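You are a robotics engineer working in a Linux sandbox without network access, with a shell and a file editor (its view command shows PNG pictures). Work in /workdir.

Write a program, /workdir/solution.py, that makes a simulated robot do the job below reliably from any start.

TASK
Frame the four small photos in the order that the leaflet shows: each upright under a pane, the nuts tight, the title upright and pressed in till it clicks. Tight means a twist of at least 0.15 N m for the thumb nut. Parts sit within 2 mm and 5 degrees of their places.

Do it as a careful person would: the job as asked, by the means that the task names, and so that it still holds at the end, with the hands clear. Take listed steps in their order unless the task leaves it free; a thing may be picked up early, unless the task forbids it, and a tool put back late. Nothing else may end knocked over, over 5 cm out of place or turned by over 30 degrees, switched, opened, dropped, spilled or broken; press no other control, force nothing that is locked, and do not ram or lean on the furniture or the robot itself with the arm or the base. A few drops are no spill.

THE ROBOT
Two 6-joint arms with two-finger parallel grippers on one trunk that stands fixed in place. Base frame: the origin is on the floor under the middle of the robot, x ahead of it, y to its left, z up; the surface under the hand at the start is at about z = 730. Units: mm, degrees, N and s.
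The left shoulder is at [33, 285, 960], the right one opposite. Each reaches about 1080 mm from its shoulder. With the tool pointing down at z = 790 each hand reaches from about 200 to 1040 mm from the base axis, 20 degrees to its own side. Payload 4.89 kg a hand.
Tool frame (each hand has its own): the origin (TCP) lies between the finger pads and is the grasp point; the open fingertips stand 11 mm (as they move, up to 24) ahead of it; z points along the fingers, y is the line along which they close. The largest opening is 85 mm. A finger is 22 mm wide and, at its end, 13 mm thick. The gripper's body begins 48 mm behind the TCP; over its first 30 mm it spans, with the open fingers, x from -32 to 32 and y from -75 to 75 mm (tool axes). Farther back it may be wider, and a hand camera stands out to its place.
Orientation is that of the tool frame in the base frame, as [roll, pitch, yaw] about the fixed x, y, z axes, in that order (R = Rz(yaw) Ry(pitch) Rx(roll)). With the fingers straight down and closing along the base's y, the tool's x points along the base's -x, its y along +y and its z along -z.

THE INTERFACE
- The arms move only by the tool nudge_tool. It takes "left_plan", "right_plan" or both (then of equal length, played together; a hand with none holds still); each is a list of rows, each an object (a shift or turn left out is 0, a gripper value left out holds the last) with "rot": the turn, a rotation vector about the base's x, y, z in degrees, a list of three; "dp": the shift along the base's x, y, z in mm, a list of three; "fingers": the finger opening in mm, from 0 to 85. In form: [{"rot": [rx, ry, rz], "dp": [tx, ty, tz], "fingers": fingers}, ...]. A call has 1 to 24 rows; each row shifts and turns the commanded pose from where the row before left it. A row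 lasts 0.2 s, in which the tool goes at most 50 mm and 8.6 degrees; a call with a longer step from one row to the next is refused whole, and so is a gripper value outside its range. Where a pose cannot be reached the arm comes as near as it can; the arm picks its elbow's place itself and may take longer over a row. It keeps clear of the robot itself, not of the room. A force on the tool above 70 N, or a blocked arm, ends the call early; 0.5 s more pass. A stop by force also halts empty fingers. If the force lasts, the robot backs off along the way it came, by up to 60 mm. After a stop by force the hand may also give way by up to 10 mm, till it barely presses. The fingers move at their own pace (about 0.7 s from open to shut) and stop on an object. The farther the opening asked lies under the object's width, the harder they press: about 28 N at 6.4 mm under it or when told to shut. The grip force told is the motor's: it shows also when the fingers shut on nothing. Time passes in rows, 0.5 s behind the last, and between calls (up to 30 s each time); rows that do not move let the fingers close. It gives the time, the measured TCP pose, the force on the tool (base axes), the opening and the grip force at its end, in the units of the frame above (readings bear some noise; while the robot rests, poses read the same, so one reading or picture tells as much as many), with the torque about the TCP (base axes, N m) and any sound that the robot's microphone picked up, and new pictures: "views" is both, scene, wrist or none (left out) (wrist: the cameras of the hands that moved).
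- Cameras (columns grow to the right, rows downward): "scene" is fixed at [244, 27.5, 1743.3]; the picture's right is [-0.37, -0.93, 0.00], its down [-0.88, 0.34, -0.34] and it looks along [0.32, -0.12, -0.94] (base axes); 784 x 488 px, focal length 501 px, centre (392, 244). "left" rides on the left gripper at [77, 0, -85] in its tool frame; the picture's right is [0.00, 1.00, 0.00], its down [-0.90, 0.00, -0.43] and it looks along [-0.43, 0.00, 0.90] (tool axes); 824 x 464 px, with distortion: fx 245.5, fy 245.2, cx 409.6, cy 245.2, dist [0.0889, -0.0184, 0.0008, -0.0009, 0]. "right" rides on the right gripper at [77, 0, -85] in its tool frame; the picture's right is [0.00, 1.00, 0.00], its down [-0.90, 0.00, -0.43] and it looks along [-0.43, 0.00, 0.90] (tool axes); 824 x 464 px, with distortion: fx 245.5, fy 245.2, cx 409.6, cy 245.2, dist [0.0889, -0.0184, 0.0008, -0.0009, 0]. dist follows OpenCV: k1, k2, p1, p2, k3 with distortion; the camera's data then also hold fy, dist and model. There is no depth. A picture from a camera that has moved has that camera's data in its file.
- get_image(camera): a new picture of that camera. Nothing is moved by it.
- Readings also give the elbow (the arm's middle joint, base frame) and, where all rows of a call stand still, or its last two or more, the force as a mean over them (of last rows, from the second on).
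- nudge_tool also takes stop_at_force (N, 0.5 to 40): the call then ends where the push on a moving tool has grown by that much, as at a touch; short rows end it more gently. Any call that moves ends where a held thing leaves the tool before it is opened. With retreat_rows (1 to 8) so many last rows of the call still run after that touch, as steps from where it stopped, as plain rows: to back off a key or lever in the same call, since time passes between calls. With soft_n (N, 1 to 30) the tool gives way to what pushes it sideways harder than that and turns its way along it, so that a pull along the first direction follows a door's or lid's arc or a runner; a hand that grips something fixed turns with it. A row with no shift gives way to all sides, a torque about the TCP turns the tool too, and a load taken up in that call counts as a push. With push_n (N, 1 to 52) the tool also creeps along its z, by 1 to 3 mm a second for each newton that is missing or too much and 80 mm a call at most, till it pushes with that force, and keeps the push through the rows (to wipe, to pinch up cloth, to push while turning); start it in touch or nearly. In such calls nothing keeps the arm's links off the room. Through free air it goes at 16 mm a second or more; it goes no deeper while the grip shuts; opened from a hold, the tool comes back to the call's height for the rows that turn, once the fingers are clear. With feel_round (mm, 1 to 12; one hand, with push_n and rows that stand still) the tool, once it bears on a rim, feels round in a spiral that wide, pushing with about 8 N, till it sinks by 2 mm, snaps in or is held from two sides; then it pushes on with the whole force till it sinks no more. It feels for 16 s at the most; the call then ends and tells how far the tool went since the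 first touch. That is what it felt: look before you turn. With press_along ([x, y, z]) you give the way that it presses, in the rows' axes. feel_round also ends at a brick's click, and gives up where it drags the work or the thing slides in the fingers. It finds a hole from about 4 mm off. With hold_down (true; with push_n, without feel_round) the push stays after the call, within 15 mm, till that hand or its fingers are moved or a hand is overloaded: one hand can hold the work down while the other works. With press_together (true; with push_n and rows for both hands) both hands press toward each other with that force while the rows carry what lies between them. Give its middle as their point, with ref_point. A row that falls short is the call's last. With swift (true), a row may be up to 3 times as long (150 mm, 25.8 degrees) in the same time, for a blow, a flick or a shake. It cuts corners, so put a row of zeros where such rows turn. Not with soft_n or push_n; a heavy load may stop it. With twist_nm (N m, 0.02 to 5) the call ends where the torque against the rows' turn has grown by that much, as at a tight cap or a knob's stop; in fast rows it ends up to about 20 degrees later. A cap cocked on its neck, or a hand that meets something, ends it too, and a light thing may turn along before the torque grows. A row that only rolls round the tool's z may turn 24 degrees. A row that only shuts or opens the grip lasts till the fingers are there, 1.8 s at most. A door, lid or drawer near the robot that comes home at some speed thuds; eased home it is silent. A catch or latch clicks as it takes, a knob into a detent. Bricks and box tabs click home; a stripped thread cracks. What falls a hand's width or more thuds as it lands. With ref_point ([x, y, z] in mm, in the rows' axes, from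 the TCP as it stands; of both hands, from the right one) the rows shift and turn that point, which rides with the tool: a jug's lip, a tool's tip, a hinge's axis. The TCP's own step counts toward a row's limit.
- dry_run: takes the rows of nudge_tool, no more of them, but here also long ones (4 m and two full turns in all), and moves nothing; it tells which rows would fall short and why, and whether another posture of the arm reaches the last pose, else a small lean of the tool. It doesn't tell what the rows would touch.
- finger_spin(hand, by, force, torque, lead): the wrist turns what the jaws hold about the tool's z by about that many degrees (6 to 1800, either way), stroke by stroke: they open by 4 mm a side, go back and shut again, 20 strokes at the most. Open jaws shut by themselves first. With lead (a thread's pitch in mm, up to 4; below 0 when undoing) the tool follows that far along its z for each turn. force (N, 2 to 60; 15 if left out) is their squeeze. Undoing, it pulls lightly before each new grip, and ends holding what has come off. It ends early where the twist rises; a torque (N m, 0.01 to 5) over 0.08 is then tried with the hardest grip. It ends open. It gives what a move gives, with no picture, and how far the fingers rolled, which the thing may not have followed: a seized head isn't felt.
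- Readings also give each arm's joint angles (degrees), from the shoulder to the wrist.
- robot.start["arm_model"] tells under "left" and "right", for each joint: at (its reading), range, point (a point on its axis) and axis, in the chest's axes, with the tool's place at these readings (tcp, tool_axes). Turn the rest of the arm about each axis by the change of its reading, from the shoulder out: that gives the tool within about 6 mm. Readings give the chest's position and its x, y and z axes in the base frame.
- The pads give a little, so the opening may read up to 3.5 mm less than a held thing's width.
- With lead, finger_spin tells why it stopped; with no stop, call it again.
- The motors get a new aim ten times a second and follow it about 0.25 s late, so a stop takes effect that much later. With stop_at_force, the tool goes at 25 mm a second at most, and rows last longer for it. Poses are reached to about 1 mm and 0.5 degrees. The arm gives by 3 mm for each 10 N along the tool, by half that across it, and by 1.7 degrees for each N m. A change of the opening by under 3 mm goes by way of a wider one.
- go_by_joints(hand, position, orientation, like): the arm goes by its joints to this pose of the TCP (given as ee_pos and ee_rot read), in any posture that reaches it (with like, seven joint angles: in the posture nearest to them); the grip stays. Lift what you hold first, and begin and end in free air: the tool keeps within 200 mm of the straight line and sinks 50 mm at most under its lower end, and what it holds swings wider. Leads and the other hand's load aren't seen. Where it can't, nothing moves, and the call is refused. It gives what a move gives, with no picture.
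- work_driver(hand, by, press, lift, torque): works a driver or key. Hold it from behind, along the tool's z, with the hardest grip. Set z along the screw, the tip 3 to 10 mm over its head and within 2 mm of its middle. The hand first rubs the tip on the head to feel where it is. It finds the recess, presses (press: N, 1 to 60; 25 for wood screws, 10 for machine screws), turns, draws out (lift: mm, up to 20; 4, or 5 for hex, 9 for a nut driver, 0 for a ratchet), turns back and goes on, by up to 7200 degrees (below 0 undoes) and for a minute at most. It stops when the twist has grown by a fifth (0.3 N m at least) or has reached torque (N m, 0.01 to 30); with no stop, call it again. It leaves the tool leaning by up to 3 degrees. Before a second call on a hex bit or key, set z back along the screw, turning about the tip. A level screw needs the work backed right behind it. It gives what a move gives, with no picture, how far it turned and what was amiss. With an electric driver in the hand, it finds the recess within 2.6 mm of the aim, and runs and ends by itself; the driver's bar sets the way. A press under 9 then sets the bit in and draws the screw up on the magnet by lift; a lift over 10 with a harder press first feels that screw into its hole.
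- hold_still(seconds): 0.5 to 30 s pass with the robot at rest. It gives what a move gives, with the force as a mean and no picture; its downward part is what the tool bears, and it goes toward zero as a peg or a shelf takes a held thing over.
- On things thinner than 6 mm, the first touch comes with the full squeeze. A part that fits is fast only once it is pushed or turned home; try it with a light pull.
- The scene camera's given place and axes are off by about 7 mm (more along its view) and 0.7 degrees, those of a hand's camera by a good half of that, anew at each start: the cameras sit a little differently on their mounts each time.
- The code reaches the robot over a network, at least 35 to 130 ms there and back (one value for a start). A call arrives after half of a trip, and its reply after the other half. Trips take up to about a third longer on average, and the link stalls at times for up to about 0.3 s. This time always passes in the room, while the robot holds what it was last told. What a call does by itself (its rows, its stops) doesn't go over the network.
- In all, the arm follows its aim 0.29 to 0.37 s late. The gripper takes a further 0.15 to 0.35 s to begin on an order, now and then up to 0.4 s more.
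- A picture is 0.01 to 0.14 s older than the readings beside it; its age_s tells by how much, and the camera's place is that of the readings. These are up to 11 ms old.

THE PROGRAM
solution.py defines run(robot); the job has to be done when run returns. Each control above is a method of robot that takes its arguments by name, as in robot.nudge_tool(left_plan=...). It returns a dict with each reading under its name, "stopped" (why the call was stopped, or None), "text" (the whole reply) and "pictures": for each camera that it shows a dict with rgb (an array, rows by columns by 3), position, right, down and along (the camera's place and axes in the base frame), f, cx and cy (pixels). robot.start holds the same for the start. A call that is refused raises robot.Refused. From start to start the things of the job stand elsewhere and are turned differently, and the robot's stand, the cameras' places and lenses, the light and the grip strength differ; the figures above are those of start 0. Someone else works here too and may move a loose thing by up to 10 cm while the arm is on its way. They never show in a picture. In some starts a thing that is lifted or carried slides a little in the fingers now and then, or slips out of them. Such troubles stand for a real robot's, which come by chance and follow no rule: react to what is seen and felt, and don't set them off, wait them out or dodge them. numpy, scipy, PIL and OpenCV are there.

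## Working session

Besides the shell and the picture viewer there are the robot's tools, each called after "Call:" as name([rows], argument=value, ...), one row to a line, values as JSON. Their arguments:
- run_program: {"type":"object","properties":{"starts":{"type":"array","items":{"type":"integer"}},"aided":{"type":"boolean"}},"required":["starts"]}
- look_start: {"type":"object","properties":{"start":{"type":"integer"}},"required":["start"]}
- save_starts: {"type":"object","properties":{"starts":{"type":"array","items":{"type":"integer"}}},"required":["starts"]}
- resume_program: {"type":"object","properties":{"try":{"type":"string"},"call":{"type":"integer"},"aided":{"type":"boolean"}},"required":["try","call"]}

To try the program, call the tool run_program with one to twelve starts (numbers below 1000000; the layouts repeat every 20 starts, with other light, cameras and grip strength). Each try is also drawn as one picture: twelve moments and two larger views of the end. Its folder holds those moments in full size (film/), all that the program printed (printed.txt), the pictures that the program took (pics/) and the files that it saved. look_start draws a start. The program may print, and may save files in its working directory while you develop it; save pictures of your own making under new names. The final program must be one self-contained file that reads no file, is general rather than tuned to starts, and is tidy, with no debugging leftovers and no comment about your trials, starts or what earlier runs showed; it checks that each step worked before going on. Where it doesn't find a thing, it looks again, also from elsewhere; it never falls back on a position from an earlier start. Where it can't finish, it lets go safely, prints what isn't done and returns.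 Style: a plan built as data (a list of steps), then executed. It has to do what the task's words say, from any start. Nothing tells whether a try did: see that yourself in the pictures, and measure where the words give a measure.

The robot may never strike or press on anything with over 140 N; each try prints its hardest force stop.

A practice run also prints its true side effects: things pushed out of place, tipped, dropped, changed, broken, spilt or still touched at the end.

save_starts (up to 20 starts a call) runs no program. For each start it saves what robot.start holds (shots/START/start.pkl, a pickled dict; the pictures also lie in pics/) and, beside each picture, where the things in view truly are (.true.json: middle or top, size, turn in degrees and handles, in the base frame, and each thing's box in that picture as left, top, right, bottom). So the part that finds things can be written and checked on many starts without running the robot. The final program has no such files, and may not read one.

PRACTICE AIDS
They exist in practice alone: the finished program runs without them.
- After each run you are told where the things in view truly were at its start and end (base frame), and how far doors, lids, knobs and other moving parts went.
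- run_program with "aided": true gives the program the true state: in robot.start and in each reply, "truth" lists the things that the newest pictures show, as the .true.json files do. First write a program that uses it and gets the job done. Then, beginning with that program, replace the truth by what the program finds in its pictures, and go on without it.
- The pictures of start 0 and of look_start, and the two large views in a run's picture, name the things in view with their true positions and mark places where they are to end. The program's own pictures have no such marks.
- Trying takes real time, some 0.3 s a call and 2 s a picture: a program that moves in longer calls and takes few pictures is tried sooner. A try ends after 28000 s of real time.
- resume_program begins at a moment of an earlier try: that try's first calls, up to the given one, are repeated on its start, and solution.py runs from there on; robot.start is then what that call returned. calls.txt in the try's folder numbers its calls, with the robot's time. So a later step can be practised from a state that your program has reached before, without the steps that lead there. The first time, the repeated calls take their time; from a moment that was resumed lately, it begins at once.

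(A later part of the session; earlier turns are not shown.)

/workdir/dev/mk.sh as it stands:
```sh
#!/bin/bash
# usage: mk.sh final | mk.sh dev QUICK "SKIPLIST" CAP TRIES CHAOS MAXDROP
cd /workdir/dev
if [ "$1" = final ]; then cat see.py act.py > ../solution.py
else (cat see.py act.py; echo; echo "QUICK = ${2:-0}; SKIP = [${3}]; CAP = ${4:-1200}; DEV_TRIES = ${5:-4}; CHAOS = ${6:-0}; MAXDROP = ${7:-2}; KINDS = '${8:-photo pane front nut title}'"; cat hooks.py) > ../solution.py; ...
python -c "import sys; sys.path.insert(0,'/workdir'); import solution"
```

```bash
cd /workdir; ls runs/022_start151; awk '$1>=1262 && $1<=1350' runs/022_start151/notes.txt | grep -v 'inspect front\|grounded front\|look' | cut -c1-210; echo; awk '$1>=535 && $1<=610' runs/022_start146/notes.txt | grep -v 'look' | cut -c1-230
```

```text
calls.txt
film
film.png
notes.txt
pics
printed.txt
solution.py
views.pkl
1263.2       . 411 l nudge_ 17 [  0.    0.  -16.1] [] {'stop_at_force': 3} -> [ 662.5 -130.4  764. ] [ 179.8    0.2 -179.3] F [-0.1  0.1  0.3] w 21.4 stopped in r  
1264.6       . 412 l nudge_ 1 [0 0 0] [29]  -> [ 662.4 -130.4  764. ] [ 179.8    0.2 -179.3] F [ 0.7 -0.6 -0.6] w 28.8   
1266.1       . 413 l nudge_ 4 [ 0.  0. 46.] []  -> [ 662.2 -129.8  810.4] [ 179.8    0.2 -179.3] F [-0.3  0.5 -0.4] w 28.8   
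1266.1   set down [ 661.8 -130.   743.3] y0.8 t0.3
1268.2       . 414 l nudge_ 4 [ 0.   0.  89.9] []  -> [ 660.9 -129.3  901.6] [ 179.8    0.2 -179.3] F [-0.9 -1.2 -0.6] w 28.8   
1272.8       . 415 l nudge_ 19 [-211.8  649.9   99.7] []  -> [ 449.4  518.5 1000.2] [-179.9   -0.1 -179.9] F [-0.4 -0.5  0.1] w 28.8   
1277.1       . 416 r nudge_ 13 [ 217.5  339.7 -176.3] [85]  -> [ 666.9 -179.7  820.7] [ 179.9   -0.1 -179.8] F [ 0.8 -0.1 -0.3] w 85.1   
1278.6       . 418 r nudge_ 3 [ -4.9  49.9 -12.8] [85]  -> [ 660.7 -130.9  809.9] [ 180.    -0.2 -179.8] F [-0.4  0.1  0.1] w 85.1   
1278.6     fit_nut [ 661.4 -130.4  745.1] y-88.7 t3.2 0.97 1.0 
1278.6     fit grounded nut [ 662.  -130.4  744. ] y-83.0 t0.0 moved [0.6 0.1 0. ] agree 0.92 sight 1.0 
1278.6   inspect nut 4 right True [ 662.  -130.4  744. ] y-83.0 t0.0
1281.6       . 420 r nudge_ 2 [-0.  0.  0.] []  -> [ 660.8 -131.   809.9] [ 179.9   -0.1 -179.8] F [0.4 0.  0. ] w 85.1   
1283.1       . 421 r nudge_ 1 [0 0 0] [33.0]  -> [ 660.8 -131.   809.9] [ 179.9   -0.1 -179.8] F [-0.5  0.1  0.8] w 32.3   
1285.3       . 422 r nudge_ 7 [  0.2   0.1 -34.9] [] {'stop_at_force': 6} -> [ 661.  -131.2  774.1] [ 179.9   -0.2 -179.8] F [ 0.4 -0.3 -0.6] w 32.3   
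1287.2       . 423 r nudge_ 6 [  0.   0. -10.] [] {'stop_at_force': 5} -> [ 661.6 -131.7  762.9] [ 179.9   -0.2 -179.8] F [ 0.   0.3 -0.5] w 32.3   
1289.7       . 424 r nudge_ 1 [0 0 0] [12]  -> [ 661.7 -131.   763.3] [ 180.    -0.1 -179.8] F [-1.6 -0.6  2.8] w 11.3   
1289.7 PRINT nut 4: the nut 4 is not in the fingers
1291.2       . 425 r nudge_ 1 [0 0 0] [29]  -> [ 661.5 -130.7  762.5] [ 180.    -0.1 -179.8] F [-0.6 -0.5  0.5] w 28.1   
1292.8       . 426 r nudge_ 4 [ 0.   0.  44.9] []  -> [ 661.7 -130.9  807.3] [ 180.    -0.1 -179.8] F [-0.5  0.1  0.1] w 28.7   
1294.8       . 427 r nudge_ 6 [150.9  88.6  82.5] [85]  -> [813.2 -43.2 889.5] [-179.9   -0.2 -179.9] F [-1.   0.   0.7] w 85.1   
1296.5       . 429 r nudge_ 3 [ -0.1  40.3 -29.5] [85]  -> [813.2  -2.8 861.8] [-180.    -0.1 -179.9] F [-0.9  0.4 -0.1] w 85.1   
1299.2       . 431 r nudge_ 7 [-130.7 -169.1   16.2] [85]  -> [ 683.1 -170.7  876.9] [ 179.6    0.2 -178.9] F [ 1.5  0.5 -0.4] w 85.1   
1300.7       . 433 r nudge_ 3 [-1.3 79.9  0.6] [85]  -> [679.5 -91.2 879.6] [ 179.7    0.1 -178.9] F [-0.2  0.7  0.8] w 85.1   
1300.7   search nut 4 [ 655.2 -190.7  743.4] y0.0 t0.0 
1303.5       . 435 r nudge_ 6 [ -20.5 -149.5  -55.3] [85]  -> [ 660.1 -241.8  821.8] [-180.     0.1 -179.9] F [0.1 0.5 0.2] w 85.1   
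1305.0       . 437 r nudge_ 3 [ -5.   50.2 -13.1] [85]  -> [ 656.7 -191.6  807.3] [-180.     0.  -179.9] F [ 0.5 -0.4 -0.6] w 85.1   
1305.0     fit_nut [ 656.4 -191.6  743.2] y-60.2 t1.6 0.99 1.0 
1305.0     fit grounded nut [ 656.  -191.8  744. ] y-54.8 t0.0 moved [-0.4 -0.2 -0. ] agree 0.97 sight 1.0 
1305.0   inspect nut 4 right True [ 656.  -191.8  744. ] y-54.8 t0.0
1308.1       . 439 r nudge_ 2 [ 0.5 -0.9  0.5] []  -> [ 656.7 -191.8  808.5] [-180.     0.1 -179.9] F [0.2 0.4 0.6] w 85.1   
1309.6       . 440 r nudge_ 1 [0 0 0] [33.0]  -> [ 657.  -192.   808.4] [-180.     0.  -179.9] F [ 0.1 -0.6  0.3] w 32.6   
1311.8       . 441 r nudge_ 7 [ -0.1   0.  -34.7] [] {'stop_at_force': 6} -> [ 655.2 -191.6  774.1] [-180.     0.  -179.9] F [ 1.1  0.7 -0.4] w 32.6   
1313.7       . 442 r nudge_ 6 [  0.   0. -10.] [] {'stop_at_force': 5} -> [ 655.5 -191.3  764.4] [-180.     0.  -179.9] F [0.  0.8 0.1] w 32.6   
1315.1       . 443 r nudge_ 1 [0 0 0] [12]  -> [ 655.4 -191.4  764.4] [-180.     0.  -179.9] F [ 0.   0.3 -0.3] w 22.3   
1315.1   took nut 4 right held [  0.6   0.  -20.4] y0.0 t0.0 direct True cost 18.85
1316.6       . 444 r nudge_ 4 [0. 0. 6.] []  -> [ 655.2 -191.4  770.1] [-180.     0.  -179.9] F [ 0.5 -0.1  0. ] w 22.3   
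1318.0       . 445 r nudge_ 3 [ 0.   0.  39.6] []  -> [ 655.8 -192.5  810.4] [-180.     0.  -179.9] F [ 0.5  0.5 -0.1] w 11.4   
1318.0 PRINT nut 4: the nut 4 is not in the fingers
1319.3       . 446 r nudge_ 1 [0 0 0] [29]  -> [ 655.9 -192.5  810.5] [-180.     0.  -179.9] F [-0.1 -0.3 -0.7] w 28.9   
1321.5       . 447 r nudge_ 7 [156.5 149.7  81.6] [85]  -> [811.1 -43.1 891.7] [-179.9    0.  -179.9] F [ 1.  -0.4 -0.4] w 85.4   
1323.0       . 449 r nudge_ 3 [  0.3  40.2 -29.9] [85]  -> [812.3  -2.6 863.5] [-179.9    0.  -179.9] F [ 0.4 -0.4  0.4] w 85.4   
1326.0       . 451 r nudge_ 8 [-135.8 -230.4   15.7] [85]  -> [ 674.5 -232.6  877. ] [ 179.8    0.1 -178.9] F [ 0.3 -0.2  0.3] w 85.4   
1327.5       . 453 r nudge_ 3 [-0.7 80.   0.5] [85]  -> [ 674.5 -154.3  876.4] [ 179.9    0.1 -178.9] F [-0.8  0.7  0.6] w 85.4   
1327.5   search nut 4 [ 656.6 -194.5  743.4] y0.0 t0.0 
1330.0       . 455 r nudge_ 4 [-13.6 -91.4 -54.4] [85]  -> [ 662.9 -244.   822.8] [ 179.8    0.  -179.8] F [ 0.7  1.1 -0.3] w 85.4   
1331.5       . 457 r nudge_ 3 [ -5.3  49.9 -13.3] [85]  -> [ 656.4 -193.5  810.5] [ 179.9    0.  -179.7] F [-0.3  0.5 -0.6] w 85.4   
1331.5     fit_nut [ 656.8 -193.9  743.2] y-96.3 t3.4 0.99 1.0 
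1331.5     fit grounded nut [ 656.4 -194.2  744. ] y-90.8 t0.0 moved [-0.4 -0.2 -0. ] agree 0.97 sight 1.0 
1331.5   inspect nut 4 right True [ 656.4 -194.2  744. ] y-90.8 t0.0
1334.5       . 459 r nudge_ 2 [-0.2  0.1 -0.1] []  -> [ 656.4 -193.6  810.5] [ 179.8    0.  -179.7] F [-0.5  0.  -1.1] w 85.4   
1336.3       . 460 r nudge_ 1 [0 0 0] [33.0]  -> [ 656.4 -193.6  810.5] [ 179.8    0.  -179.7] F [0.1 0.  0.3] w 33.1   
1338.7       . 461 r nudge_ 8 [ -0.   -0.1 -35.1] [] {'stop_at_force': 6} -> [ 656.5 -193.8  774.7] [ 179.8    0.  -179.7] F [ 0.6 -0.3  0.7] w 33.1   
1340.6       . 462 r nudge_ 6 [  0.   0. -10.] [] {'stop_at_force': 5} -> [ 656.5 -193.7  763.5] [ 179.8    0.  -179.7] F [ 0.2  0.  -0.1] w 33.1   
1342.2       . 463 r nudge_ 1 [0 0 0] [12]  -> [ 656.4 -193.7  763.5] [ 179.8    0.  -179.7] F [ 0.9  0.3 -0.6] w 21.9   
1342.2   took nut 4 right held [ -0.    0.  -19.5] y0.0 t0.0 direct True cost 18.28
1343.7       . 464 r nudge_ 4 [0. 0. 6.] []  -> [ 656.5 -193.7  770.2] [ 179.8    0.  -179.7] F [-0.5  0.4 -0.3] w 21.9   
1345.1       . 465 r nudge_ 3 [ 0.   0.  39.1] []  -> [ 656.7 -193.6  809.2] [ 179.8    0.  -179.7] F [-0.8  0.7  0.1] w 21.9   
1347.1       . 466 r nudge_ 6 [193.9  43.5   0.2] []  -> [ 851.4 -149.4  809.8] [ 179.8    0.  -179.7] F [ 0.3 -0.2 -0.8] w 21.9   
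1347.1     fit check_seat nut [ 851.3 -149.7  790.1] y3.4 t0.7 moved [-0.1 -0.3 -0.2] agree 0.96 sight 0.65 
1347.1     fit check_seat nut [ 851.2 -149.7  790.3] y1.7 t0.2 moved [-0.2 -0.3 -0. ] agree 0.97 sight 0.65 
1347.1   seat True [ -0.    0.  -19.5] y0.0 t0.0
1347.1     fit track front [797.1  -3.  762. ] y-0.1 t0.0 moved [-0.5 -0.6 -0. ] agree 0.82 sight 0.47 
1347.1   fetched; home hand [ 850.  -150.9  791.5] y-0.1 t0.0
1348.5       . 468 r nudge_ 2 [-0.6 -0.7 -6.4] []  -> [ 850.9 -150.8  803.8] [ 179.8    0.  -179.7] F [ 0.6  1.  -1. ] w 21.9   

 536.1       . 291 l nudge_ 6 [ -0.1  -0.1 -26. ] [] {'stop_at_force': 6} -> [513.7  98.5 784.5] [-180.    -0.3  178.5] F [0.2 0.2 1.1] w 41.4   
 538.0       . 292 l nudge_ 6 [  0.   0. -10.] [] {'stop_at_force': 5} -> [514.6  98.4 774.9] [-180.    -0.3  178.5] F [-0.5 -0.7  0.2] w 41.4   
 539.4       . 293 l nudge_ 1 [0 0 0] [20]  -> [514.6  98.4 775. ] [-180.    -0.3  178.5] F [-0.1  0.   1.9] w 29.1   
 539.4   took front left held [ -0.7   0.  -21.4] y0.0 t0.3 direct True cost 18.53
 540.9       . 294 l nudge_ 4 [0. 0. 6.] []  -> [513.8  97.5 779.2] [-180.    -0.3  178.5] F [ 0.4 -0.1 -1.5] w 29.1   
 542.2       . 295 l nudge_ 3 [ 0.   0.  31.8] []  -> [515.  97. 811.] [-180.    -0.3  178.5] F [0.3 0.2 0.2] w 19.9   
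 542.2 PRINT front: the front is not in the fingers
 543.5       . 296 l nudge_ 1 [0 0 0] [37]  -> [515.  97. 811.] [-180.    -0.3  178.5] F [0.4 0.7 0.7] w 37.2   
 546.0       . 297 l nudge_ 6 [ 18.7 -40.1 167.3] [85]  -> [532.3  58.  980.9] [-180.    -0.2  178.5] F [-0.6  1.4  0.1] w 84.8   
 547.3       . 299 l nudge_ 3 [ 1.4 79.9 -0.7] [85]  -> [531.4 140.1 979.7] [-179.9   -0.1  178.5] F [ 0.6 -0.5 -0.9] w 84.8   
 547.3   search front [513.8  97.3 753.8] y-1.8 t0.3 
 551.9       . 301 l nudge_ 4 [ -4.7  -0.7 -95.1] [85]  -> [528.8 136.3 884. ] [179.9  -0.3 179.4] F [ 0.1 -0.8  0.5] w 84.8   
 553.3       . 303 l nudge_ 3 [  0.  -39.8 -30. ] [85]  -> [527.9  96.6 853.8] [179.9  -0.3 179.4] F [0.4 0.  0.5] w 84.8   
 553.3     fit inspect front [513.8  97.7 753.8] y-1.9 t0.4 moved [-0.   0.4  0. ] agree 0.98 sight 0.97 
 553.3     fit inspect front [513.8  97.7 753.8] y-1.9 t0.4 moved [-0.   0.4  8. ] agree 0.98 sight 0.97 
 553.3     fit inspect front [513.8  97.7 753.8] y-1.9 t0.4 moved [-0.   0.4 -8. ] agree 0.98 sight 0.97 
 553.3     fit grounded front [513.8  97.5 753.8] y-1.8 t0.0 moved [ 0.  -0.1  0. ] agree 0.98 sight 0.97 
 553.3   inspect front left True [513.8  97.5 753.8] y-1.8 t0.0
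 555.6       . 305 l nudge_ 6 [182.1  36.6  24.2] [85]  -> [709.9 134.6 877. ] [-180.    -0.4  179.4] F [ 0.1 -0.7  0.7] w 84.8   
 556.9       . 307 l nudge_ 3 [  0.2 -40.2 -29.8] [85]  -> [711.2  93.9 847.7] [179.9  -0.3 179.4] F [-0.1  1.   0.2] w 84.8   
 556.9     fit inspect back [695.9  93.5 746.9] y-0.7 t0.0 moved [ 0.1 -0.2 -1.1] agree 0.9 sight 0.99 
 556.9     fit inspect back [695.9  93.6 746.9] y-0.7 t0.0 moved [ 0.1 -0.2  6.9] agree 0.9 sight 0.99 
 556.9     fit inspect back [695.9  93.5 746.9] y-0.7 t0.0 moved [ 0.1 -0.2 -9.1] agree 0.9 sight 0.99 
 556.9     fit grounded back [695.7  93.6 748. ] y-0.8 t0.0 moved [-0.2  0.  -0. ] agree 0.79 sight 0.99 
 556.9   inspect back left True [695.7  93.6 748. ] y-0.8 t0.0
 559.4       . 309 l nudge_ 6 [-180.8   43.2   35.8] [85]  -> [527.4 136.3 884.1] [-179.9   -0.1  177.7] F [ 0.9 -0.9 -0.1] w 84.8   
 560.8       . 311 l nudge_ 3 [ -0.7 -39.8 -30.1] [85]  -> [528.4  96.  854.9] [-180.    -0.2  177.7] F [0.  0.3 0.2] w 84.8   
 560.8     fit inspect front [513.7  97.4 753.6] y-1.9 t0.3 moved [-0.  -0.2 -0.2] agree 0.97 sight 0.97 
 560.8     fit inspect front [513.7  97.4 753.6] y-1.9 t0.3 moved [-0.  -0.2  7.8] agree 0.97 sight 0.97 
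 560.8     fit inspect front [513.7  97.4 753.6] y-1.9 t0.3 moved [-0.  -0.2 -8.2] agree 0.97 sight 0.97 
 560.8     fit grounded front [513.6  97.3 754. ] y-1.9 t0.0 moved [-0.1 -0.1 -0. ] agree 0.94 sight 0.97 
 560.8   inspect front left True [513.6  97.3 754. ] y-1.9 t0.0
 562.5       . 313 l nudge_ 3 [-15.1   0.4 -44. ] []  -> [513.4  96.6 811.9] [-179.9   -0.2  177.7] F [ 0.  -0.1 -0.2] w 84.8   
 564.0       . 314 l nudge_ 1 [0 0 0] [41.0]  -> [513.4  96.7 811.9] [-179.9   -0.2  177.7] F [ 0.  -0.2  0.4] w 40.8   
 565.8       . 315 l nudge_ 6 [  0.    0.1 -26. ] [] {'stop_at_force': 6} -> [514.4  97.5 785.2] [-179.9   -0.2  177.7] F [0.3 0.  0.2] w 40.8   
 567.7       . 316 l nudge_ 6 [  0.   0. -10.] [] {'stop_at_force': 5} -> [514.2  97.6 773.4] [-179.9   -0.2  177.7] F [ 0.4  0.6 -0.4] w 40.8   
 569.2       . 317 l nudge_ 1 [0 0 0] [20]  -> [514.1  97.6 773.4] [-179.9   -0.2  177.7] F [ 1.3  0.6 -0.4] w 29.2   
 569.2   took front left held [ -0.4   0.  -19.4] y0.0 t0.2 direct True cost 18.62
 570.7       . 318 l nudge_ 4 [0. 0. 6.] []  -> [514.5  97.5 780.2] [-179.9   -0.2  177.7] F [-0.8 -0.5 -2. ] w 29.2   
 572.0       . 319 l nudge_ 3 [ 0.   0.  29.6] []  -> [514.9  96.3 809.6] [-179.9   -0.2  177.7] F [ 0.3 -0.5 -1.7] w 29.2   
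 573.9       . 320 l nudge_ 6 [182.1  -3.6   0.1] []  -> [696.2  93.1 809.8] [179.9  -0.6 178.6] F [ 0.8 -0.4 -1.3] w 29.2   
 573.9     fit check_seat front [695.3  93.6 789.9] y-1.2 t0.4 moved [-0.3  0.4 -0.5] agree 0.85 sight 0.61 
 573.9     fit check_seat front [695.   92.8 790.4] y-1.2 t0.4 moved [-0.6 -0.4 -0. ] agree 0.68 sight 0.6 
 573.9   seat True [ -1.   -0.4 -19.4] y0.2 t0.2
 573.9   fetched; home hand [696.7  93.9 781.4] y-1.0 t0.2
 575.1       . 322 l nudge_ 2 [ 0.6  0.5 -6.6] []  -> [696.9  94.  803. ] [179.9  -0.5 178.7] F [ 0.2 -0.1 -1.6] w 29.2   
 576.2       . 323 l nudge_ 2 [-0.  -0.   0.1] []  -> [696.6  94.1 802.3] [-179.9   -0.1  178.7] F [ 0.  -0.9 -1.7] w 29.2   
 577.3       . 324 l nudge_ 2 [ 0.  -0.   0.2] []  -> [696.8  94.2 803.5] [-179.9   -0.1  179.2] F [ 0.5  0.2 -1. ] w 29.2   
 578.4       . 325 l nudge_ 2 [-0.  -0.1 -0. ] []  -> [696.9  94.1 804. ] [179.9  -0.5 178.7] F [ 0.  -0.8 -2. ] w 29.2   
 579.4       . 326 l nudge_ 2 [-0.  -0.  -0.1] []  -> [696.8  94.2 803.5] [-179.9   -0.1  179.2] F [ 1.2  0.1 -2.7] w 29.2   
 581.5       . 327 l nudge_ 24 [ -0.   -0.  -23.3] [] {'stop_at_force': 7} -> [697.1  93.8 798.9] [-179.9   -0.1  179.1] F [-1.  -0.8 -1.8] w 29.0 stopped in r  
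 599.8       . 328 l nudge_ 3 [0 0 0] [] {'push_n': 9, 'feel_round': 3} -> [698.2  97.1 780. ] [-179.9    0.   178.5] F [-3.7 -2.7  7.6] w 29.0   
 602.0       . 329 l nudge_ 1 [0 0 0] [37]  -> [698.2  97.1 780.1] [-179.9    0.   178.5] F [-0.9  0.4  0.1] w 37.3   
 603.2       . 330 l nudge_ 3 [ 0.   0.  34.5] []  -> [698.6  98.2 810.5] [-179.9    0.1  179. ] F [-0.4 -0.9  0. ] w 37.3   
 604.3       . 331 l nudge_ 2 [ 0.  0. 30.] [85]  -> [699.4  96.8 840.8] [-179.9    0.   179. ] F [-0.1 -1.4 -0.5] w 85.2   
 604.3     fit confirm front [697.2  96.8 762. ] y-1.4 t0.0 moved [ 1.6  3.3 -0. ] agree 0.89 sight 0.9 
 604.3 PRINT front: the front is not seen in its place
 605.7       . 333 l nudge_ 3 [13.5 39.3 50.2] [85]  -> [712.5 137.4 889.6] [-179.9    0.1 -179.3] F [-0.5  0.  -0.8] w 85.2   
 607.1       . 335 l nudge_ 3 [ -0.1 -40.2 -29.8] [85]  -> [711.7  97.4 862.1] [-180.     0.1 -179.3] F [0.5 0.7 0. ] w 85.2   
 607.1     fit inspect front [697.5  97.3 761.7] y-1.3 t0.5 moved [0.3 0.6 1.1] agree 0.93 sight 0.98 
 607.1     fit inspect front [697.5  97.3 761.7] y-1.3 t0.5 moved [0.3 0.6 9.1] agree 0.93 sight 0.98 
 607.1     fit inspect front [697.5  97.3 761.7] y-1.3 t0.5 moved [ 0.3  0.6 -6.9] agree 0.93 sight 0.98 
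 607.1     fit grounded front [697.5  97.2 761.7] y-1.3 t0.0 moved [-0.  -0.2  0. ] agree 0.92 sight 0.97 
 607.1   inspect front left True [697.5  97.2 761.7] y-1.3 t0.0
 608.8       . 337 l nudge_ 3 [ 1.3 40.  30.8] [85]  -> [713.6 138.1 891.5] [-179.9    0.   179.6] F [0.5 0.2 1.1] w 85.2   
```

```bash
cd /workdir/dev; ./mk.sh dev 0 "'front','nut 1','nut 2','nut 3','nut 4','title'" 1400 10 0.7 1
```

```text
(no output)
```

Call:
run_program(starts=[153,154,155,156,157,145,147,143], aided=true)

```text
start 153: the program ran to its end; ended at 833 s after 414 calls; force stops 0; side effects: none; picture: runs/023_start153/film.png
truly, at the start (base frame, mm): pocketed back board middle [700.0, -19.0, 757.0], turned -89.0 degrees; small poppy photo middle [610.0, 314.0, 751.0], turned -85.0 degrees; acrylic pane middle [517.0, -359.0, 751.0], turned -92.0 degrees; small beach photo middle [502.0, 216.0, 751.0], turned -88.0 degrees; acrylic pane middle [514.0, -264.0, 751.0], turned -90.0 degrees; small autumn photo middle [612.0, 219.0, 751.0], turned -91.0 degrees; acrylic pane middle [627.0, -356.0, 751.0], turned -88.0 degrees; small snow photo middle [500.0, 311.0, 751.0], turned -94.0 degrees; acrylic pane middle [624.0, -261.0, 751.0], turned -86.0 degrees; four-window front middle [523.0, -24.0, 754.0], turned -89.0 degrees; thumb nut middle [794.0, 136.0, 741.0], turned 113.0 degrees; thumb nut middle [750.0, 275.0, 744.0], turned -82.0 degrees; thumb nut middle [651.0, 373.0, 744.0], turned 9.0 degrees; thumb nut middle [534.0, 372.0, 744.0], turned 120.0 degrees; title plate middle [772.0, -269.0, 745.0], turned 142.0 degrees; round foot middle [720.0, -495.0, 739.0], turned -90.0 degrees
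truly, at the end (base frame, mm): pocketed back board middle [701.0, -21.0, 757.0], turned -88.0 degrees; small poppy photo middle [704.0, 87.0, 751.0], turned -88.0 degrees; acrylic pane middle [704.0, 87.0, 755.0], turned -88.0 degrees; small beach photo middle [707.0, 15.0, 751.0], turned -88.0 degrees; acrylic pane middle [709.0, -57.0, 755.0], turned -88.0 degrees; small autumn photo middle [710.0, -57.0, 751.0], turned -88.0 degrees; acrylic pane middle [707.0, 15.0, 755.0], turned -88.0 degrees; small snow photo middle [712.0, -128.0, 751.0], turned -87.0 degrees; acrylic pane middle [712.0, -128.0, 755.0], turned -88.0 degrees; four-window front middle [523.0, -24.0, 754.0], turned -89.0 degrees; thumb nut middle [795.0, 136.0, 741.0], turned 116.0 degrees; thumb nut middle [750.0, 275.0, 744.0], turned -82.0 degrees; thumb nut middle [651.0, 373.0, 744.0], turned 9.0 degrees; thumb nut middle [534.0, 372.0, 744.0], turned 120.0 degrees; title plate middle [772.0, -269.0, 745.0], turned 142.0 degrees; round foot middle [720.0, -495.0, 739.0], turned -90.0 degrees
350 pane 1: the pane 1 does not lie in its pocket
567 pane 4: the pane 4 does not lie in its pocket
699 pane 4: the pane 4 could not be taken up
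833 end; drops 2 feels 6 cpu 137 pics 93

start 154: the program ran to its end; ended at 943 s after 515 calls; force stops 0; side effects: none; picture: runs/023_start154/film.png
truly, at the start (base frame, mm): pocketed back board middle [704.0, -19.0, 757.0], turned -91.0 degrees; small poppy photo middle [627.0, 318.0, 751.0], turned -87.0 degrees; acrylic pane middle [507.0, -351.0, 751.0], turned -94.0 degrees; small beach photo middle [515.0, 224.0, 751.0], turned -90.0 degrees; acrylic pane middle [508.0, -256.0, 751.0], turned -92.0 degrees; small autumn photo middle [625.0, 223.0, 751.0], turned -93.0 degrees; acrylic pane middle [617.0, -352.0, 751.0], turned -90.0 degrees; small snow photo middle [517.0, 319.0, 751.0], turned -96.0 degrees; acrylic pane middle [618.0, -257.0, 751.0], turned -88.0 degrees; four-window front middle [527.0, -16.0, 754.0], turned -91.0 degrees; thumb nut middle [446.0, 289.0, 740.0], turned -169.0 degrees; thumb nut middle [794.0, 176.0, 744.0], turned 13.0 degrees; thumb nut middle [485.0, 384.0, 744.0], turned 178.0 degrees; thumb nut middle [791.0, 241.0, 744.0], turned -20.0 degrees; title plate middle [723.0, -397.0, 745.0], turned 139.0 degrees; seasons frame parts board middle [622.0, -17.0, 739.0], turned -91.0 degrees
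truly, at the end (base frame, mm): pocketed back board middle [705.0, -21.0, 757.0], turned -91.0 degrees; small poppy photo middle [714.0, 87.0, 751.0], turned -91.0 degrees; acrylic pane middle [713.0, 15.0, 755.0], turned -90.0 degrees; small beach photo middle [713.0, 14.0, 751.0], turned -91.0 degrees; acrylic pane middle [711.0, -130.0, 755.0], turned -91.0 degrees; small autumn photo middle [712.0, -57.0, 751.0], turned -91.0 degrees; acrylic pane middle [712.0, -58.0, 755.0], turned -91.0 degrees; small snow photo middle [711.0, -129.0, 751.0], turned -91.0 degrees; acrylic pane middle [714.0, 87.0, 755.0], turned -91.0 degrees; four-window front middle [527.0, -16.0, 754.0], turned -91.0 degrees; thumb nut middle [445.0, 289.0, 740.0], turned -168.0 degrees; thumb nut middle [794.0, 176.0, 744.0], turned 13.0 degrees; thumb nut middle [485.0, 384.0, 744.0], turned 178.0 degrees; thumb nut middle [791.0, 241.0, 744.0], turned -20.0 degrees; title plate middle [723.0, -397.0, 745.0], turned 139.0 degrees; round foot middle [720.0, -495.0, 739.0], turned -90.0 degrees
166 spring photo: stopped in row 8 (left hand): the held thing left the tool
573 pane 1: stopped in row 10 (right hand): the held thing left the tool
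616 pane 1: the pane 1 is not in the fingers
943 end; drops 6 feels 5 cpu 110 pics 104

start 155: the program ran to its end; ended at 581 s after 325 calls; force stops 0; side effects: none; picture: runs/023_start155/film.png
truly, at the start (base frame, mm): pocketed back board middle [807.0, -50.0, 757.0], turned -90.0 degrees; small poppy photo middle [725.0, 285.0, 751.0], turned -86.0 degrees; acrylic pane middle [615.0, -385.0, 751.0], turned -93.0 degrees; small beach photo middle [615.0, 190.0, 751.0], turned -89.0 degrees; acrylic pane middle [615.0, -290.0, 751.0], turned -91.0 degrees; small autumn photo middle [725.0, 190.0, 751.0], turned -92.0 degrees; acrylic pane middle [725.0, -385.0, 751.0], turned -89.0 degrees; small snow photo middle [615.0, 285.0, 751.0], turned -95.0 degrees; acrylic pane middle [725.0, -290.0, 751.0], turned -87.0 degrees; four-window front middle [630.0, -50.0, 754.0], turned -90.0 degrees; thumb nut middle [789.0, 261.0, 744.0], turned 174.0 degrees; thumb nut middle [545.0, 183.0, 741.0], turned -96.0 degrees; thumb nut middle [866.0, 214.0, 744.0], turned -140.0 degrees; thumb nut middle [585.0, 358.0, 740.0], turned -132.0 degrees; title plate middle [596.0, -445.0, 745.0], turned 167.0 degrees; seasons frame parts board middle [725.0, -50.0, 739.0], turned -90.0 degrees
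truly, at the end (base frame, mm): pocketed back board middle [808.0, -50.0, 757.0], turned -89.0 degrees; small poppy photo middle [814.0, 58.0, 751.0], turned -89.0 degrees; acrylic pane middle [814.0, -14.0, 755.0], turned -89.0 degrees; small beach photo middle [815.0, -14.0, 751.0], turned -89.0 degrees; acrylic pane middle [815.0, -86.0, 755.0], turned -89.0 degrees; small autumn photo middle [815.0, -86.0, 751.0], turned -89.0 degrees; acrylic pane middle [816.0, -158.0, 755.0], turned -89.0 degrees; small snow photo middle [816.0, -158.0, 751.0], turned -89.0 degrees; acrylic pane middle [814.0, 58.0, 755.0], turned -89.0 degrees; four-window front middle [630.0, -50.0, 754.0], turned -90.0 degrees; thumb nut middle [789.0, 261.0, 744.0], turned 174.0 degrees; thumb nut middle [545.0, 183.0, 741.0], turned -97.0 degrees; thumb nut middle [866.0, 214.0, 744.0], turned -140.0 degrees; thumb nut middle [585.0, 358.0, 740.0], turned -132.0 degrees; title plate middle [596.0, -445.0, 745.0], turned 167.0 degrees
581 end; drops 4 feels 4 cpu 66 pics 64

start 156: the program ran to its end; ended at 679 s after 395 calls; force stops 0; side effects: none; picture: runs/023_start156/film.png
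truly, at the start (base frame, mm): pocketed back board middle [658.0, -15.0, 757.0], turned -89.0 degrees; small poppy photo middle [573.0, 319.0, 751.0], turned -85.0 degrees; acrylic pane middle [469.0, -352.0, 751.0], turned -92.0 degrees; small beach photo middle [464.0, 223.0, 751.0], turned -88.0 degrees; acrylic pane middle [469.0, -257.0, 751.0], turned -90.0 degrees; small autumn photo middle [574.0, 224.0, 751.0], turned -91.0 degrees; acrylic pane middle [579.0, -351.0, 751.0], turned -88.0 degrees; small snow photo middle [463.0, 318.0, 751.0], turned -94.0 degrees; acrylic pane middle [579.0, -256.0, 751.0], turned -86.0 degrees; four-window front middle [481.0, -17.0, 754.0], turned -89.0 degrees; thumb nut middle [698.0, 356.0, 744.0], turned -135.0 degrees; thumb nut middle [391.0, 282.0, 740.0], turned -33.0 degrees; thumb nut middle [454.0, 373.0, 744.0], turned 99.0 degrees; thumb nut middle [728.0, 253.0, 744.0], turned 149.0 degrees; title plate middle [745.0, -273.0, 745.0], turned 95.0 degrees; round foot middle [670.0, -495.0, 739.0], turned -90.0 degrees
truly, at the end (base frame, mm): pocketed back board middle [659.0, -17.0, 757.0], turned -90.0 degrees; small poppy photo middle [667.0, 91.0, 751.0], turned -90.0 degrees; acrylic pane middle [666.0, 91.0, 755.0], turned -90.0 degrees; small beach photo middle [666.0, 19.0, 751.0], turned -90.0 degrees; acrylic pane middle [666.0, -53.0, 755.0], turned -90.0 degrees; small autumn photo middle [666.0, -53.0, 751.0], turned -90.0 degrees; acrylic pane middle [666.0, 19.0, 755.0], turned -90.0 degrees; small snow photo middle [665.0, -125.0, 751.0], turned -90.0 degrees; acrylic pane middle [665.0, -125.0, 755.0], turned -90.0 degrees; four-window front middle [481.0, -17.0, 754.0], turned -89.0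 degrees; thumb nut middle [698.0, 356.0, 744.0], turned -135.0 degrees; thumb nut middle [391.0, 282.0, 740.0], turned -33.0 degrees; thumb nut middle [454.0, 372.0, 744.0], turned 99.0 degrees; thumb nut middle [728.0, 253.0, 744.0], turned 149.0 degrees; title plate middle [745.0, -273.0, 745.0], turned 95.0 degrees; round foot middle [670.0, -495.0, 739.0], turned -90.0 degrees
679 end; drops 6 feels 5 cpu 76 pics 80

start 157: the program ran to its end; ended at 676 s after 374 calls; force stops 0; side effects: none; picture: runs/023_start157/film.png
truly, at the start (base frame, mm): pocketed back board middle [766.0, -104.0, 757.0], turned -89.0 degrees; small poppy photo middle [677.0, 230.0, 751.0], turned -85.0 degrees; acrylic pane middle [580.0, -442.0, 751.0], turned -92.0 degrees; small beach photo middle [569.0, 133.0, 751.0], turned -88.0 degrees; acrylic pane middle [578.0, -347.0, 751.0], turned -90.0 degrees; small autumn photo middle [679.0, 135.0, 751.0], turned -91.0 degrees; acrylic pane middle [690.0, -440.0, 751.0], turned -88.0 degrees; small snow photo middle [567.0, 228.0, 751.0], turned -94.0 degrees; acrylic pane middle [688.0, -345.0, 751.0], turned -86.0 degrees; four-window front middle [589.0, -107.0, 754.0], turned -89.0 degrees; thumb nut middle [498.0, 167.0, 741.0], turned -112.0 degrees; thumb nut middle [778.0, 105.0, 744.0], turned 96.0 degrees; thumb nut middle [596.0, 286.0, 744.0], turned 102.0 degrees; thumb nut middle [859.0, 252.0, 740.0], turned -110.0 degrees; title plate middle [837.0, -415.0, 745.0], turned 2.0 degrees; round foot middle [770.0, -595.0, 739.0], turned -90.0 degrees
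truly, at the end (base frame, mm): pocketed back board middle [765.0, -103.0, 757.0], turned -90.0 degrees; small poppy photo middle [772.0, 5.0, 751.0], turned -90.0 degrees; acrylic pane middle [772.0, -68.0, 755.0], turned -90.0 degrees; small beach photo middle [773.0, -68.0, 751.0], turned -90.0 degrees; acrylic pane middle [773.0, -140.0, 755.0], turned -90.0 degrees; small autumn photo middle [773.0, -139.0, 751.0], turned -90.0 degrees; acrylic pane middle [773.0, -211.0, 755.0], turned -90.0 degrees; small snow photo middle [773.0, -211.0, 751.0], turned -90.0 degrees; acrylic pane middle [772.0, 4.0, 755.0], turned -90.0 degrees; four-window front middle [589.0, -107.0, 754.0], turned -89.0 degrees; thumb nut middle [778.0, 105.0, 744.0], turned 96.0 degrees; thumb nut middle [859.0, 252.0, 740.0], turned -110.0 degrees; title plate middle [837.0, -415.0, 745.0], turned 2.0 degrees; round foot middle [770.0, -595.0, 739.0], turned -90.0 degrees; finial collar middle [770.0, -675.0, 735.0], turned -90.0 degrees
676 end; drops 6 feels 6 cpu 77 pics 77

start 145: the program ran to its end; ended at 826 s after 451 calls; force stops 0; side effects: none; picture: runs/023_start145/film.png
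truly, at the start (base frame, mm): pocketed back board middle [893.0, -94.0, 757.0], turned 90.0 degrees; small poppy photo middle [775.0, 335.0, 751.0], turned -86.0 degrees; acrylic pane middle [665.0, -335.0, 751.0], turned -93.0 degrees; small beach photo middle [665.0, 240.0, 751.0], turned -89.0 degrees; acrylic pane middle [665.0, -240.0, 751.0], turned -91.0 degrees; small autumn photo middle [775.0, 240.0, 751.0], turned -92.0 degrees; acrylic pane middle [775.0, -335.0, 751.0], turned -89.0 degrees; small snow photo middle [665.0, 335.0, 751.0], turned -95.0 degrees; acrylic pane middle [775.0, -240.0, 751.0], turned -87.0 degrees; four-window front middle [680.0, 0.0, 754.0], turned -90.0 degrees; thumb nut middle [875.0, 410.0, 739.0], turned -7.0 degrees; thumb nut middle [846.0, 97.0, 744.0], turned 138.0 degrees; thumb nut middle [921.0, 408.0, 740.0], turned -3.0 degrees; thumb nut middle [974.0, 250.0, 735.0], turned 163.0 degrees; title plate middle [913.0, -359.0, 745.0], turned 153.0 degrees; round foot middle [870.0, -495.0, 739.0], turned -90.0 degrees
truly, at the end (base frame, mm): pocketed back board middle [862.0, -106.0, 757.0], turned 104.0 degrees; small poppy photo middle [881.0, -213.0, 751.0], turned 104.0 degrees; acrylic pane middle [881.0, -213.0, 755.0], turned -76.0 degrees; small beach photo middle [864.0, -143.0, 751.0], turned 104.0 degrees; acrylic pane middle [830.0, -3.0, 755.0], turned -76.0 degrees; small autumn photo middle [847.0, -73.0, 751.0], turned 104.0 degrees; acrylic pane middle [847.0, -73.0, 755.0], turned -76.0 degrees; small snow photo middle [830.0, -3.0, 751.0], turned 104.0 degrees; acrylic pane middle [864.0, -143.0, 755.0], turned -76.0 degrees; four-window front middle [680.0, 0.0, 754.0], turned -90.0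 degrees; thumb nut middle [875.0, 411.0, 739.0], turned -7.0 degrees; thumb nut middle [846.0, 97.0, 744.0], turned 138.0 degrees; thumb nut middle [921.0, 409.0, 740.0], turned -3.0 degrees; thumb nut middle [974.0, 250.0, 735.0], turned 163.0 degrees; title plate middle [913.0, -359.0, 745.0], turned 153.0 degrees
826 end; drops 7 feels 4 cpu 124 pics 102

start 147: the program ran to its end; ended at 639 s after 347 calls; force stops 0; side effects: none; picture: runs/023_start147/film.png
truly, at the start (base frame, mm): pocketed back board middle [794.0, 136.0, 757.0], turned 92.0 degrees; small poppy photo middle [675.0, 435.0, 751.0], turned -86.0 degrees; acrylic pane middle [565.0, -235.0, 751.0], turned -93.0 degrees; small beach photo middle [565.0, 340.0, 751.0], turned -89.0 degrees; acrylic pane middle [565.0, -140.0, 751.0], turned -91.0 degrees; small autumn photo middle [675.0, 340.0, 751.0], turned -92.0 degrees; acrylic pane middle [675.0, -235.0, 751.0], turned -89.0 degrees; small snow photo middle [565.0, 435.0, 751.0], turned -95.0 degrees; acrylic pane middle [675.0, -140.0, 751.0], turned -87.0 degrees; four-window front middle [580.0, 100.0, 754.0], turned -90.0 degrees; thumb nut middle [835.0, 386.0, 744.0], turned -45.0 degrees; thumb nut middle [744.0, 343.0, 744.0], turned -73.0 degrees; thumb nut middle [802.0, 325.0, 744.0], turned 177.0 degrees; thumb nut middle [850.0, 509.0, 739.0], turned 6.0 degrees; title plate middle [816.0, -125.0, 745.0], turned -48.0 degrees; seasons frame parts board middle [675.0, 100.0, 739.0], turned -90.0 degrees
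truly, at the end (base frame, mm): pocketed back board middle [791.0, 137.0, 757.0], turned 93.0 degrees; small poppy photo middle [789.0, 28.0, 751.0], turned 93.0 degrees; acrylic pane middle [789.0, 29.0, 755.0], turned -87.0 degrees; small beach photo middle [786.0, 100.0, 751.0], turned 93.0 degrees; acrylic pane middle [782.0, 172.0, 755.0], turned -87.0 degrees; small autumn photo middle [782.0, 172.0, 751.0], turned 93.0 degrees; acrylic pane middle [779.0, 244.0, 755.0], turned -88.0 degrees; small snow photo middle [779.0, 244.0, 751.0], turned 93.0 degrees; acrylic pane middle [786.0, 100.0, 755.0], turned -87.0 degrees; four-window front middle [580.0, 100.0, 754.0], turned -90.0 degrees; thumb nut middle [835.0, 386.0, 744.0], turned -45.0 degrees; thumb nut middle [744.0, 343.0, 744.0], turned -73.0 degrees; thumb nut middle [802.0, 325.0, 744.0], turned 177.0 degrees; thumb nut middle [850.0, 509.0, 739.0], turned 6.0 degrees; title plate middle [816.0, -125.0, 745.0], turned -48.0 degrees; ball bead middle [770.0, -565.0, 744.0], turned -90.0 degrees
279 fall photo: stopped in row 20 (left hand): the held thing left the tool
639 end; drops 3 feels 2 cpu 68 pics 72

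start 143: the program ran to its end; ended at 813 s after 468 calls; force stops 0; side effects: none; picture: runs/023_start143/film.png
truly, at the start (base frame, mm): pocketed back board middle [769.0, -9.0, 757.0], turned -88.0 degrees; small poppy photo middle [657.0, 341.0, 751.0], turned -86.0 degrees; acrylic pane middle [550.0, -329.0, 751.0], turned -93.0 degrees; small beach photo middle [547.0, 246.0, 751.0], turned -89.0 degrees; acrylic pane middle [549.0, -234.0, 751.0], turned -91.0 degrees; small autumn photo middle [657.0, 246.0, 751.0], turned -92.0 degrees; acrylic pane middle [660.0, -329.0, 751.0], turned -89.0 degrees; small snow photo middle [547.0, 341.0, 751.0], turned -95.0 degrees; acrylic pane middle [659.0, -234.0, 751.0], turned -87.0 degrees; four-window front middle [563.0, 6.0, 754.0], turned -90.0 degrees; thumb nut middle [637.0, 413.0, 740.0], turned -135.0 degrees; thumb nut middle [770.0, 215.0, 744.0], turned -40.0 degrees; thumb nut middle [746.0, 284.0, 744.0], turned -103.0 degrees; thumb nut middle [532.0, 404.0, 744.0], turned 125.0 degrees; title plate middle [748.0, -349.0, 745.0], turned 71.0 degrees; seasons frame parts board middle [658.0, 6.0, 739.0], turned -90.0 degrees
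truly, at the end (base frame, mm): pocketed back board middle [769.0, -6.0, 757.0], turned -88.0 degrees; small poppy photo middle [772.0, 102.0, 751.0], turned -88.0 degrees; acrylic pane middle [775.0, 30.0, 755.0], turned -88.0 degrees; small beach photo middle [775.0, 30.0, 751.0], turned -88.0 degrees; acrylic pane middle [780.0, -114.0, 755.0], turned -88.0 degrees; small autumn photo middle [777.0, -42.0, 751.0], turned -88.0 degrees; acrylic pane middle [777.0, -42.0, 755.0], turned -88.0 degrees; small snow photo middle [780.0, -114.0, 751.0], turned -88.0 degrees; acrylic pane middle [772.0, 102.0, 755.0], turned -88.0 degrees; four-window front middle [563.0, 6.0, 754.0], turned -90.0 degrees; thumb nut middle [637.0, 414.0, 740.0], turned -135.0 degrees; thumb nut middle [770.0, 215.0, 744.0], turned -40.0 degrees; thumb nut middle [746.0, 284.0, 744.0], turned -103.0 degrees; thumb nut middle [532.0, 404.0, 744.0], turned 125.0 degrees; title plate middle [748.0, -349.0, 745.0], turned 71.0 degrees; finial collar middle [770.0, -525.0, 735.0], turned -90.0 degrees
449 pane 1: stopped in row 7 (left hand): the held thing left the tool
812 end; drops 7 feels 4 cpu 93 pics 99
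```

```bash
cd /workdir; awk '$1>=312 && $1<=400' runs/023_start153/notes.txt | grep -v 'look\|fit inspect back' | cut -c1-220 | head -70
```

```text
 312.3       . 173 r nudge_ 17 [  0.3   0.1 -16.8] [] {'stop_at_force': 5} -> [705.   87.3 775.1] [-180.    -0.2 -178.4] F [1.5 1.5 0.6] w 50.1 stopped in r  
 329.8       . 174 r nudge_ 3 [0 0 0] [] {'push_n': 7, 'feel_round': 3} -> [703.6  86.5 771.4] [-180.    -0.2 -178.4] F [ 4.8 -2.5  7.1] w 50.1   
 331.6       . 175 r nudge_ 1 [0 0 0] [57]  -> [703.5  86.5 771.4] [-180.    -0.2 -178.4] F [0.5 0.2 0.6] w 56.8   
 333.1       . 176 r nudge_ 4 [ 0.   0.  40.2] []  -> [700.6  86.6 808. ] [-179.7   -0.6 -178.4] F [0.4 0.6 0. ] w 56.8   
 334.6       . 177 r nudge_ 4 [ 0.   0.  91.9] []  -> [703.5  87.6 900.7] [-179.7   -0.6 -178.4] F [-1.1 -0.2  0.2] w 56.8   
 338.9       . 178 r nudge_ 18 [-252.6 -606.9   99.8] []  -> [ 443.7 -519.3  999.7] [-180.    -0.2 -179.7] F [ 0.1 -0.6 -0.4] w 56.8   
 342.7       . 179 l nudge_ 15 [ 254.2 -432.8 -191.1] [0]  -> [707.   85.3 807.3] [179.8   0.  180. ] F [-0.5 -0.3 -0.2] w 0.1   
 344.6       . 180 l nudge_ 6 [ -0.5   0.4 -20.7] [] {'stop_at_force': 3} -> [706.5  87.5 785.5] [179.9   0.1 180. ] F [-0.8 -0.6 -0.1] w 0.1   
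 346.9       . 181 l nudge_ 21 [  0.   0. -16.] [] {'stop_at_force': 3} -> [705.4  88.4 780.5] [179.9   0.1 180. ] F [-0.5  0.  -0.1] w 0.1 stopped in r  
 348.3       . 182 l nudge_ 3 [ 0.   0.  27.6] []  -> [705.   87.3 807.7] [179.9   0.1 180. ] F [ 0.2  0.3 -0.4] w 0.1   
 350.2       . 183 l nudge_ 1 [0 0 0] [85]  -> [705.   87.3 807.5] [179.9   0.1 180. ] F [ 0.6  0.3 -0.5] w 84.9   
 350.2   felt 756.4 at [704.5  87.1 755.1] y1.6 t0.0
 350.2 PRINT pane 1: the pane 1 does not lie in its pocket
 351.7       . 184 l nudge_ 4 [ 0.  0. 92.] []  -> [704.8  89.  900.5] [179.9   0.1 180. ] F [ 0.1 -0.1  0.8] w 84.9   
 355.3       . 185 l nudge_ 14 [-254.7  432.5   99.9] []  -> [ 450.3  518.4 1003.1] [ 179.9    0.2 -179.9] F [0.5 0.1 0.8] w 84.9   
 359.0       . 186 r nudge_ 15 [ 267.1  458.8 -123.8] [85]  -> [712.2 -59.8 872.8] [-179.9   -0.3 -179.7] F [ 0.4 -0.2  0.5] w 85.1   
 360.5       . 188 r nudge_ 3 [  0.7  39.8 -29.3] [85]  -> [712.  -21.  845.1] [-179.9   -0.3 -179.7] F [ 0.2 -0.7 -0.6] w 85.1   
 360.5     fit grounded back [701.1 -21.3 746.1] y2.4 t0.0 moved [0.3 0.2 0. ] agree 0.72 sight 0.98 err [ 1.1  0.7 -1.4] yaw -0.6 truetilt 0
 360.5   inspect back right True [701.1 -21.3 746.1] y2.4 t0.0
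 362.7       . 190 r nudge_ 3 [ 0.   0.  54.1] []  -> [711.5 -19.3 898.2] [-179.9   -0.3 -179.7] F [-0.3 -0.2 -0.2] w 85.1   
 366.6       . 191 r nudge_ 16 [-264.2 -499.3  100.4] []  -> [ 448.3 -521.6  999.9] [-180.    -0.2 -179.7] F [ 0.  -0.8  0.6] w 85.1   
 370.5       . 192 l nudge_ 15 [ 253.5 -432.8 -192.5] [0]  -> [702.7  86.6 810.9] [-180.     0.1 -179.9] F [ 0.2 -0.5 -0.3] w 0.0   
 372.5       . 193 l nudge_ 6 [  0.2   0.1 -21.4] [] {'stop_at_force': 3} -> [705.3  88.6 787.2] [-180.     0.2 -179.9] F [ 0.7  0.6 -0.3] w 0.0   
 375.3       . 194 l nudge_ 21 [  0.   0. -16.] [] {'stop_at_force': 3} -> [704.   88.3 780.2] [-180.     0.2 -179.9] F [0.2 0.2 0.7] w 0.0 stopped in r  
 376.6       . 195 l nudge_ 3 [ 0.   0.  27.9] []  -> [704.   88.4 808.5] [-180.     0.2 -179.9] F [-1.1  0.3  0. ] w 0.0   
 378.5       . 196 l nudge_ 1 [0 0 0] [85]  -> [704.   88.4 808.4] [-180.     0.2 -179.9] F [ 0.4 -0.2  0.6] w 84.9   
 378.5   felt 756.1 at [703.6  86.9 755.1] y2.4 t0.0
 378.5 STEP pane 2
 380.6       . 197 l nudge_ 4 [ 0.   0.  91.8] []  -> [705.   90.5 900.1] [-180.     0.2 -179.9] F [ 0.2  0.6 -0.2] w 84.9   
 384.1       . 198 l nudge_ 14 [-253.9  432.1  100. ] []  -> [449.2 521.1 999.4] [-179.9    0.2 -179.9] F [-0.1 -0.5  0.8] w 84.9   
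 386.4       . 199 r nudge_ 8 [ 186.2  112.5 -173.9] [85]  -> [ 636.  -408.1  825.6] [-179.8   -0.5 -177.1] F [0.3 0.3 0.2] w 85.1   
 387.9       . 201 r nudge_ 3 [ -7.3  49.8 -17.9] [85]  -> [ 630.  -357.9  807.9] [-179.8   -0.4 -177.1] F [ 0.  -0.2  0.2] w 85.1   
 387.9     fit inspect pane [ 627.2 -356.4  751. ] y2.7 t0.8 moved [-1.4  1.7  4.9] agree 0.98 sight 0.98 err [ 0.2 -0.4  0. ] yaw 0.7 truetilt 0
 387.9     fit inspect pane [ 627.2 -356.4  751. ] y2.7 t0.8 moved [-1.4  1.7 12.9] agree 0.98 sight 0.98 err [ 0.2 -0.4  0. ] yaw 0.7 truetilt 0
 387.9     fit inspect pane [ 627.2 -356.4  751. ] y2.7 t0.8 moved [-1.4  1.7 -3.1] agree 0.98 sight 0.98 err [ 0.2 -0.4  0. ] yaw 0.7 truetilt 0
 387.9     fit grounded pane [ 627.8 -356.   749.1] y2.3 t0.0 moved [0.7 0.5 0. ] agree 0.79 sight 0.98 err [ 0.8  0.  -1.9] yaw 0.3 truetilt 0
 387.9   inspect pane 2 right True [ 627.8 -356.   749.1] y2.3 t0.0
 389.6       . 203 r nudge_ 2 [-1.1  2.1  0. ] []  -> [ 628.  -355.7  808.9] [-179.8   -0.4 -177.6] F [0.6 0.2 1.2] w 85.1   
 391.1       . 204 r nudge_ 1 [0 0 0] [61.0]  -> [ 628.  -355.7  808.8] [-179.8   -0.4 -177.6] F [0.  0.4 0.7] w 60.9   
 393.2       . 205 r nudge_ 7 [ -0.   -0.1 -30.7] [] {'stop_at_force': 6} -> [ 626.4 -356.6  776.8] [-179.8   -0.4 -177.6] F [-0.3  0.   0.4] w 60.9   
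 395.2       . 206 r nudge_ 6 [  0.   0. -10.] [] {'stop_at_force': 5} -> [ 626.3 -357.6  767.5] [-179.8   -0.4 -177.6] F [-0.1  0.4 -0.7] w 60.9   
 396.5       . 207 r nudge_ 1 [0 0 0] [40]  -> [ 626.3 -357.6  767.5] [-179.8   -0.4 -177.6] F [-0.3  1.  -0.1] w 49.8   
 396.5   took pane 2 right held [  1.7   0.  -18.3] y0.0 t0.4 direct True cost 18.73
 398.0       . 208 r nudge_ 4 [0. 0. 6.] []  -> [ 626.8 -356.7  773.3] [-179.8   -0.4 -177.6] F [ 0.   0.5 -0.1] w 49.8   
 399.4       . 209 r nudge_ 3 [ 0.   0.  34.6] []  -> [ 625.7 -357.5  808.9] [-179.8   -0.4 -177.6] F [-0.8  0.6 -0.6] w 49.8   
```

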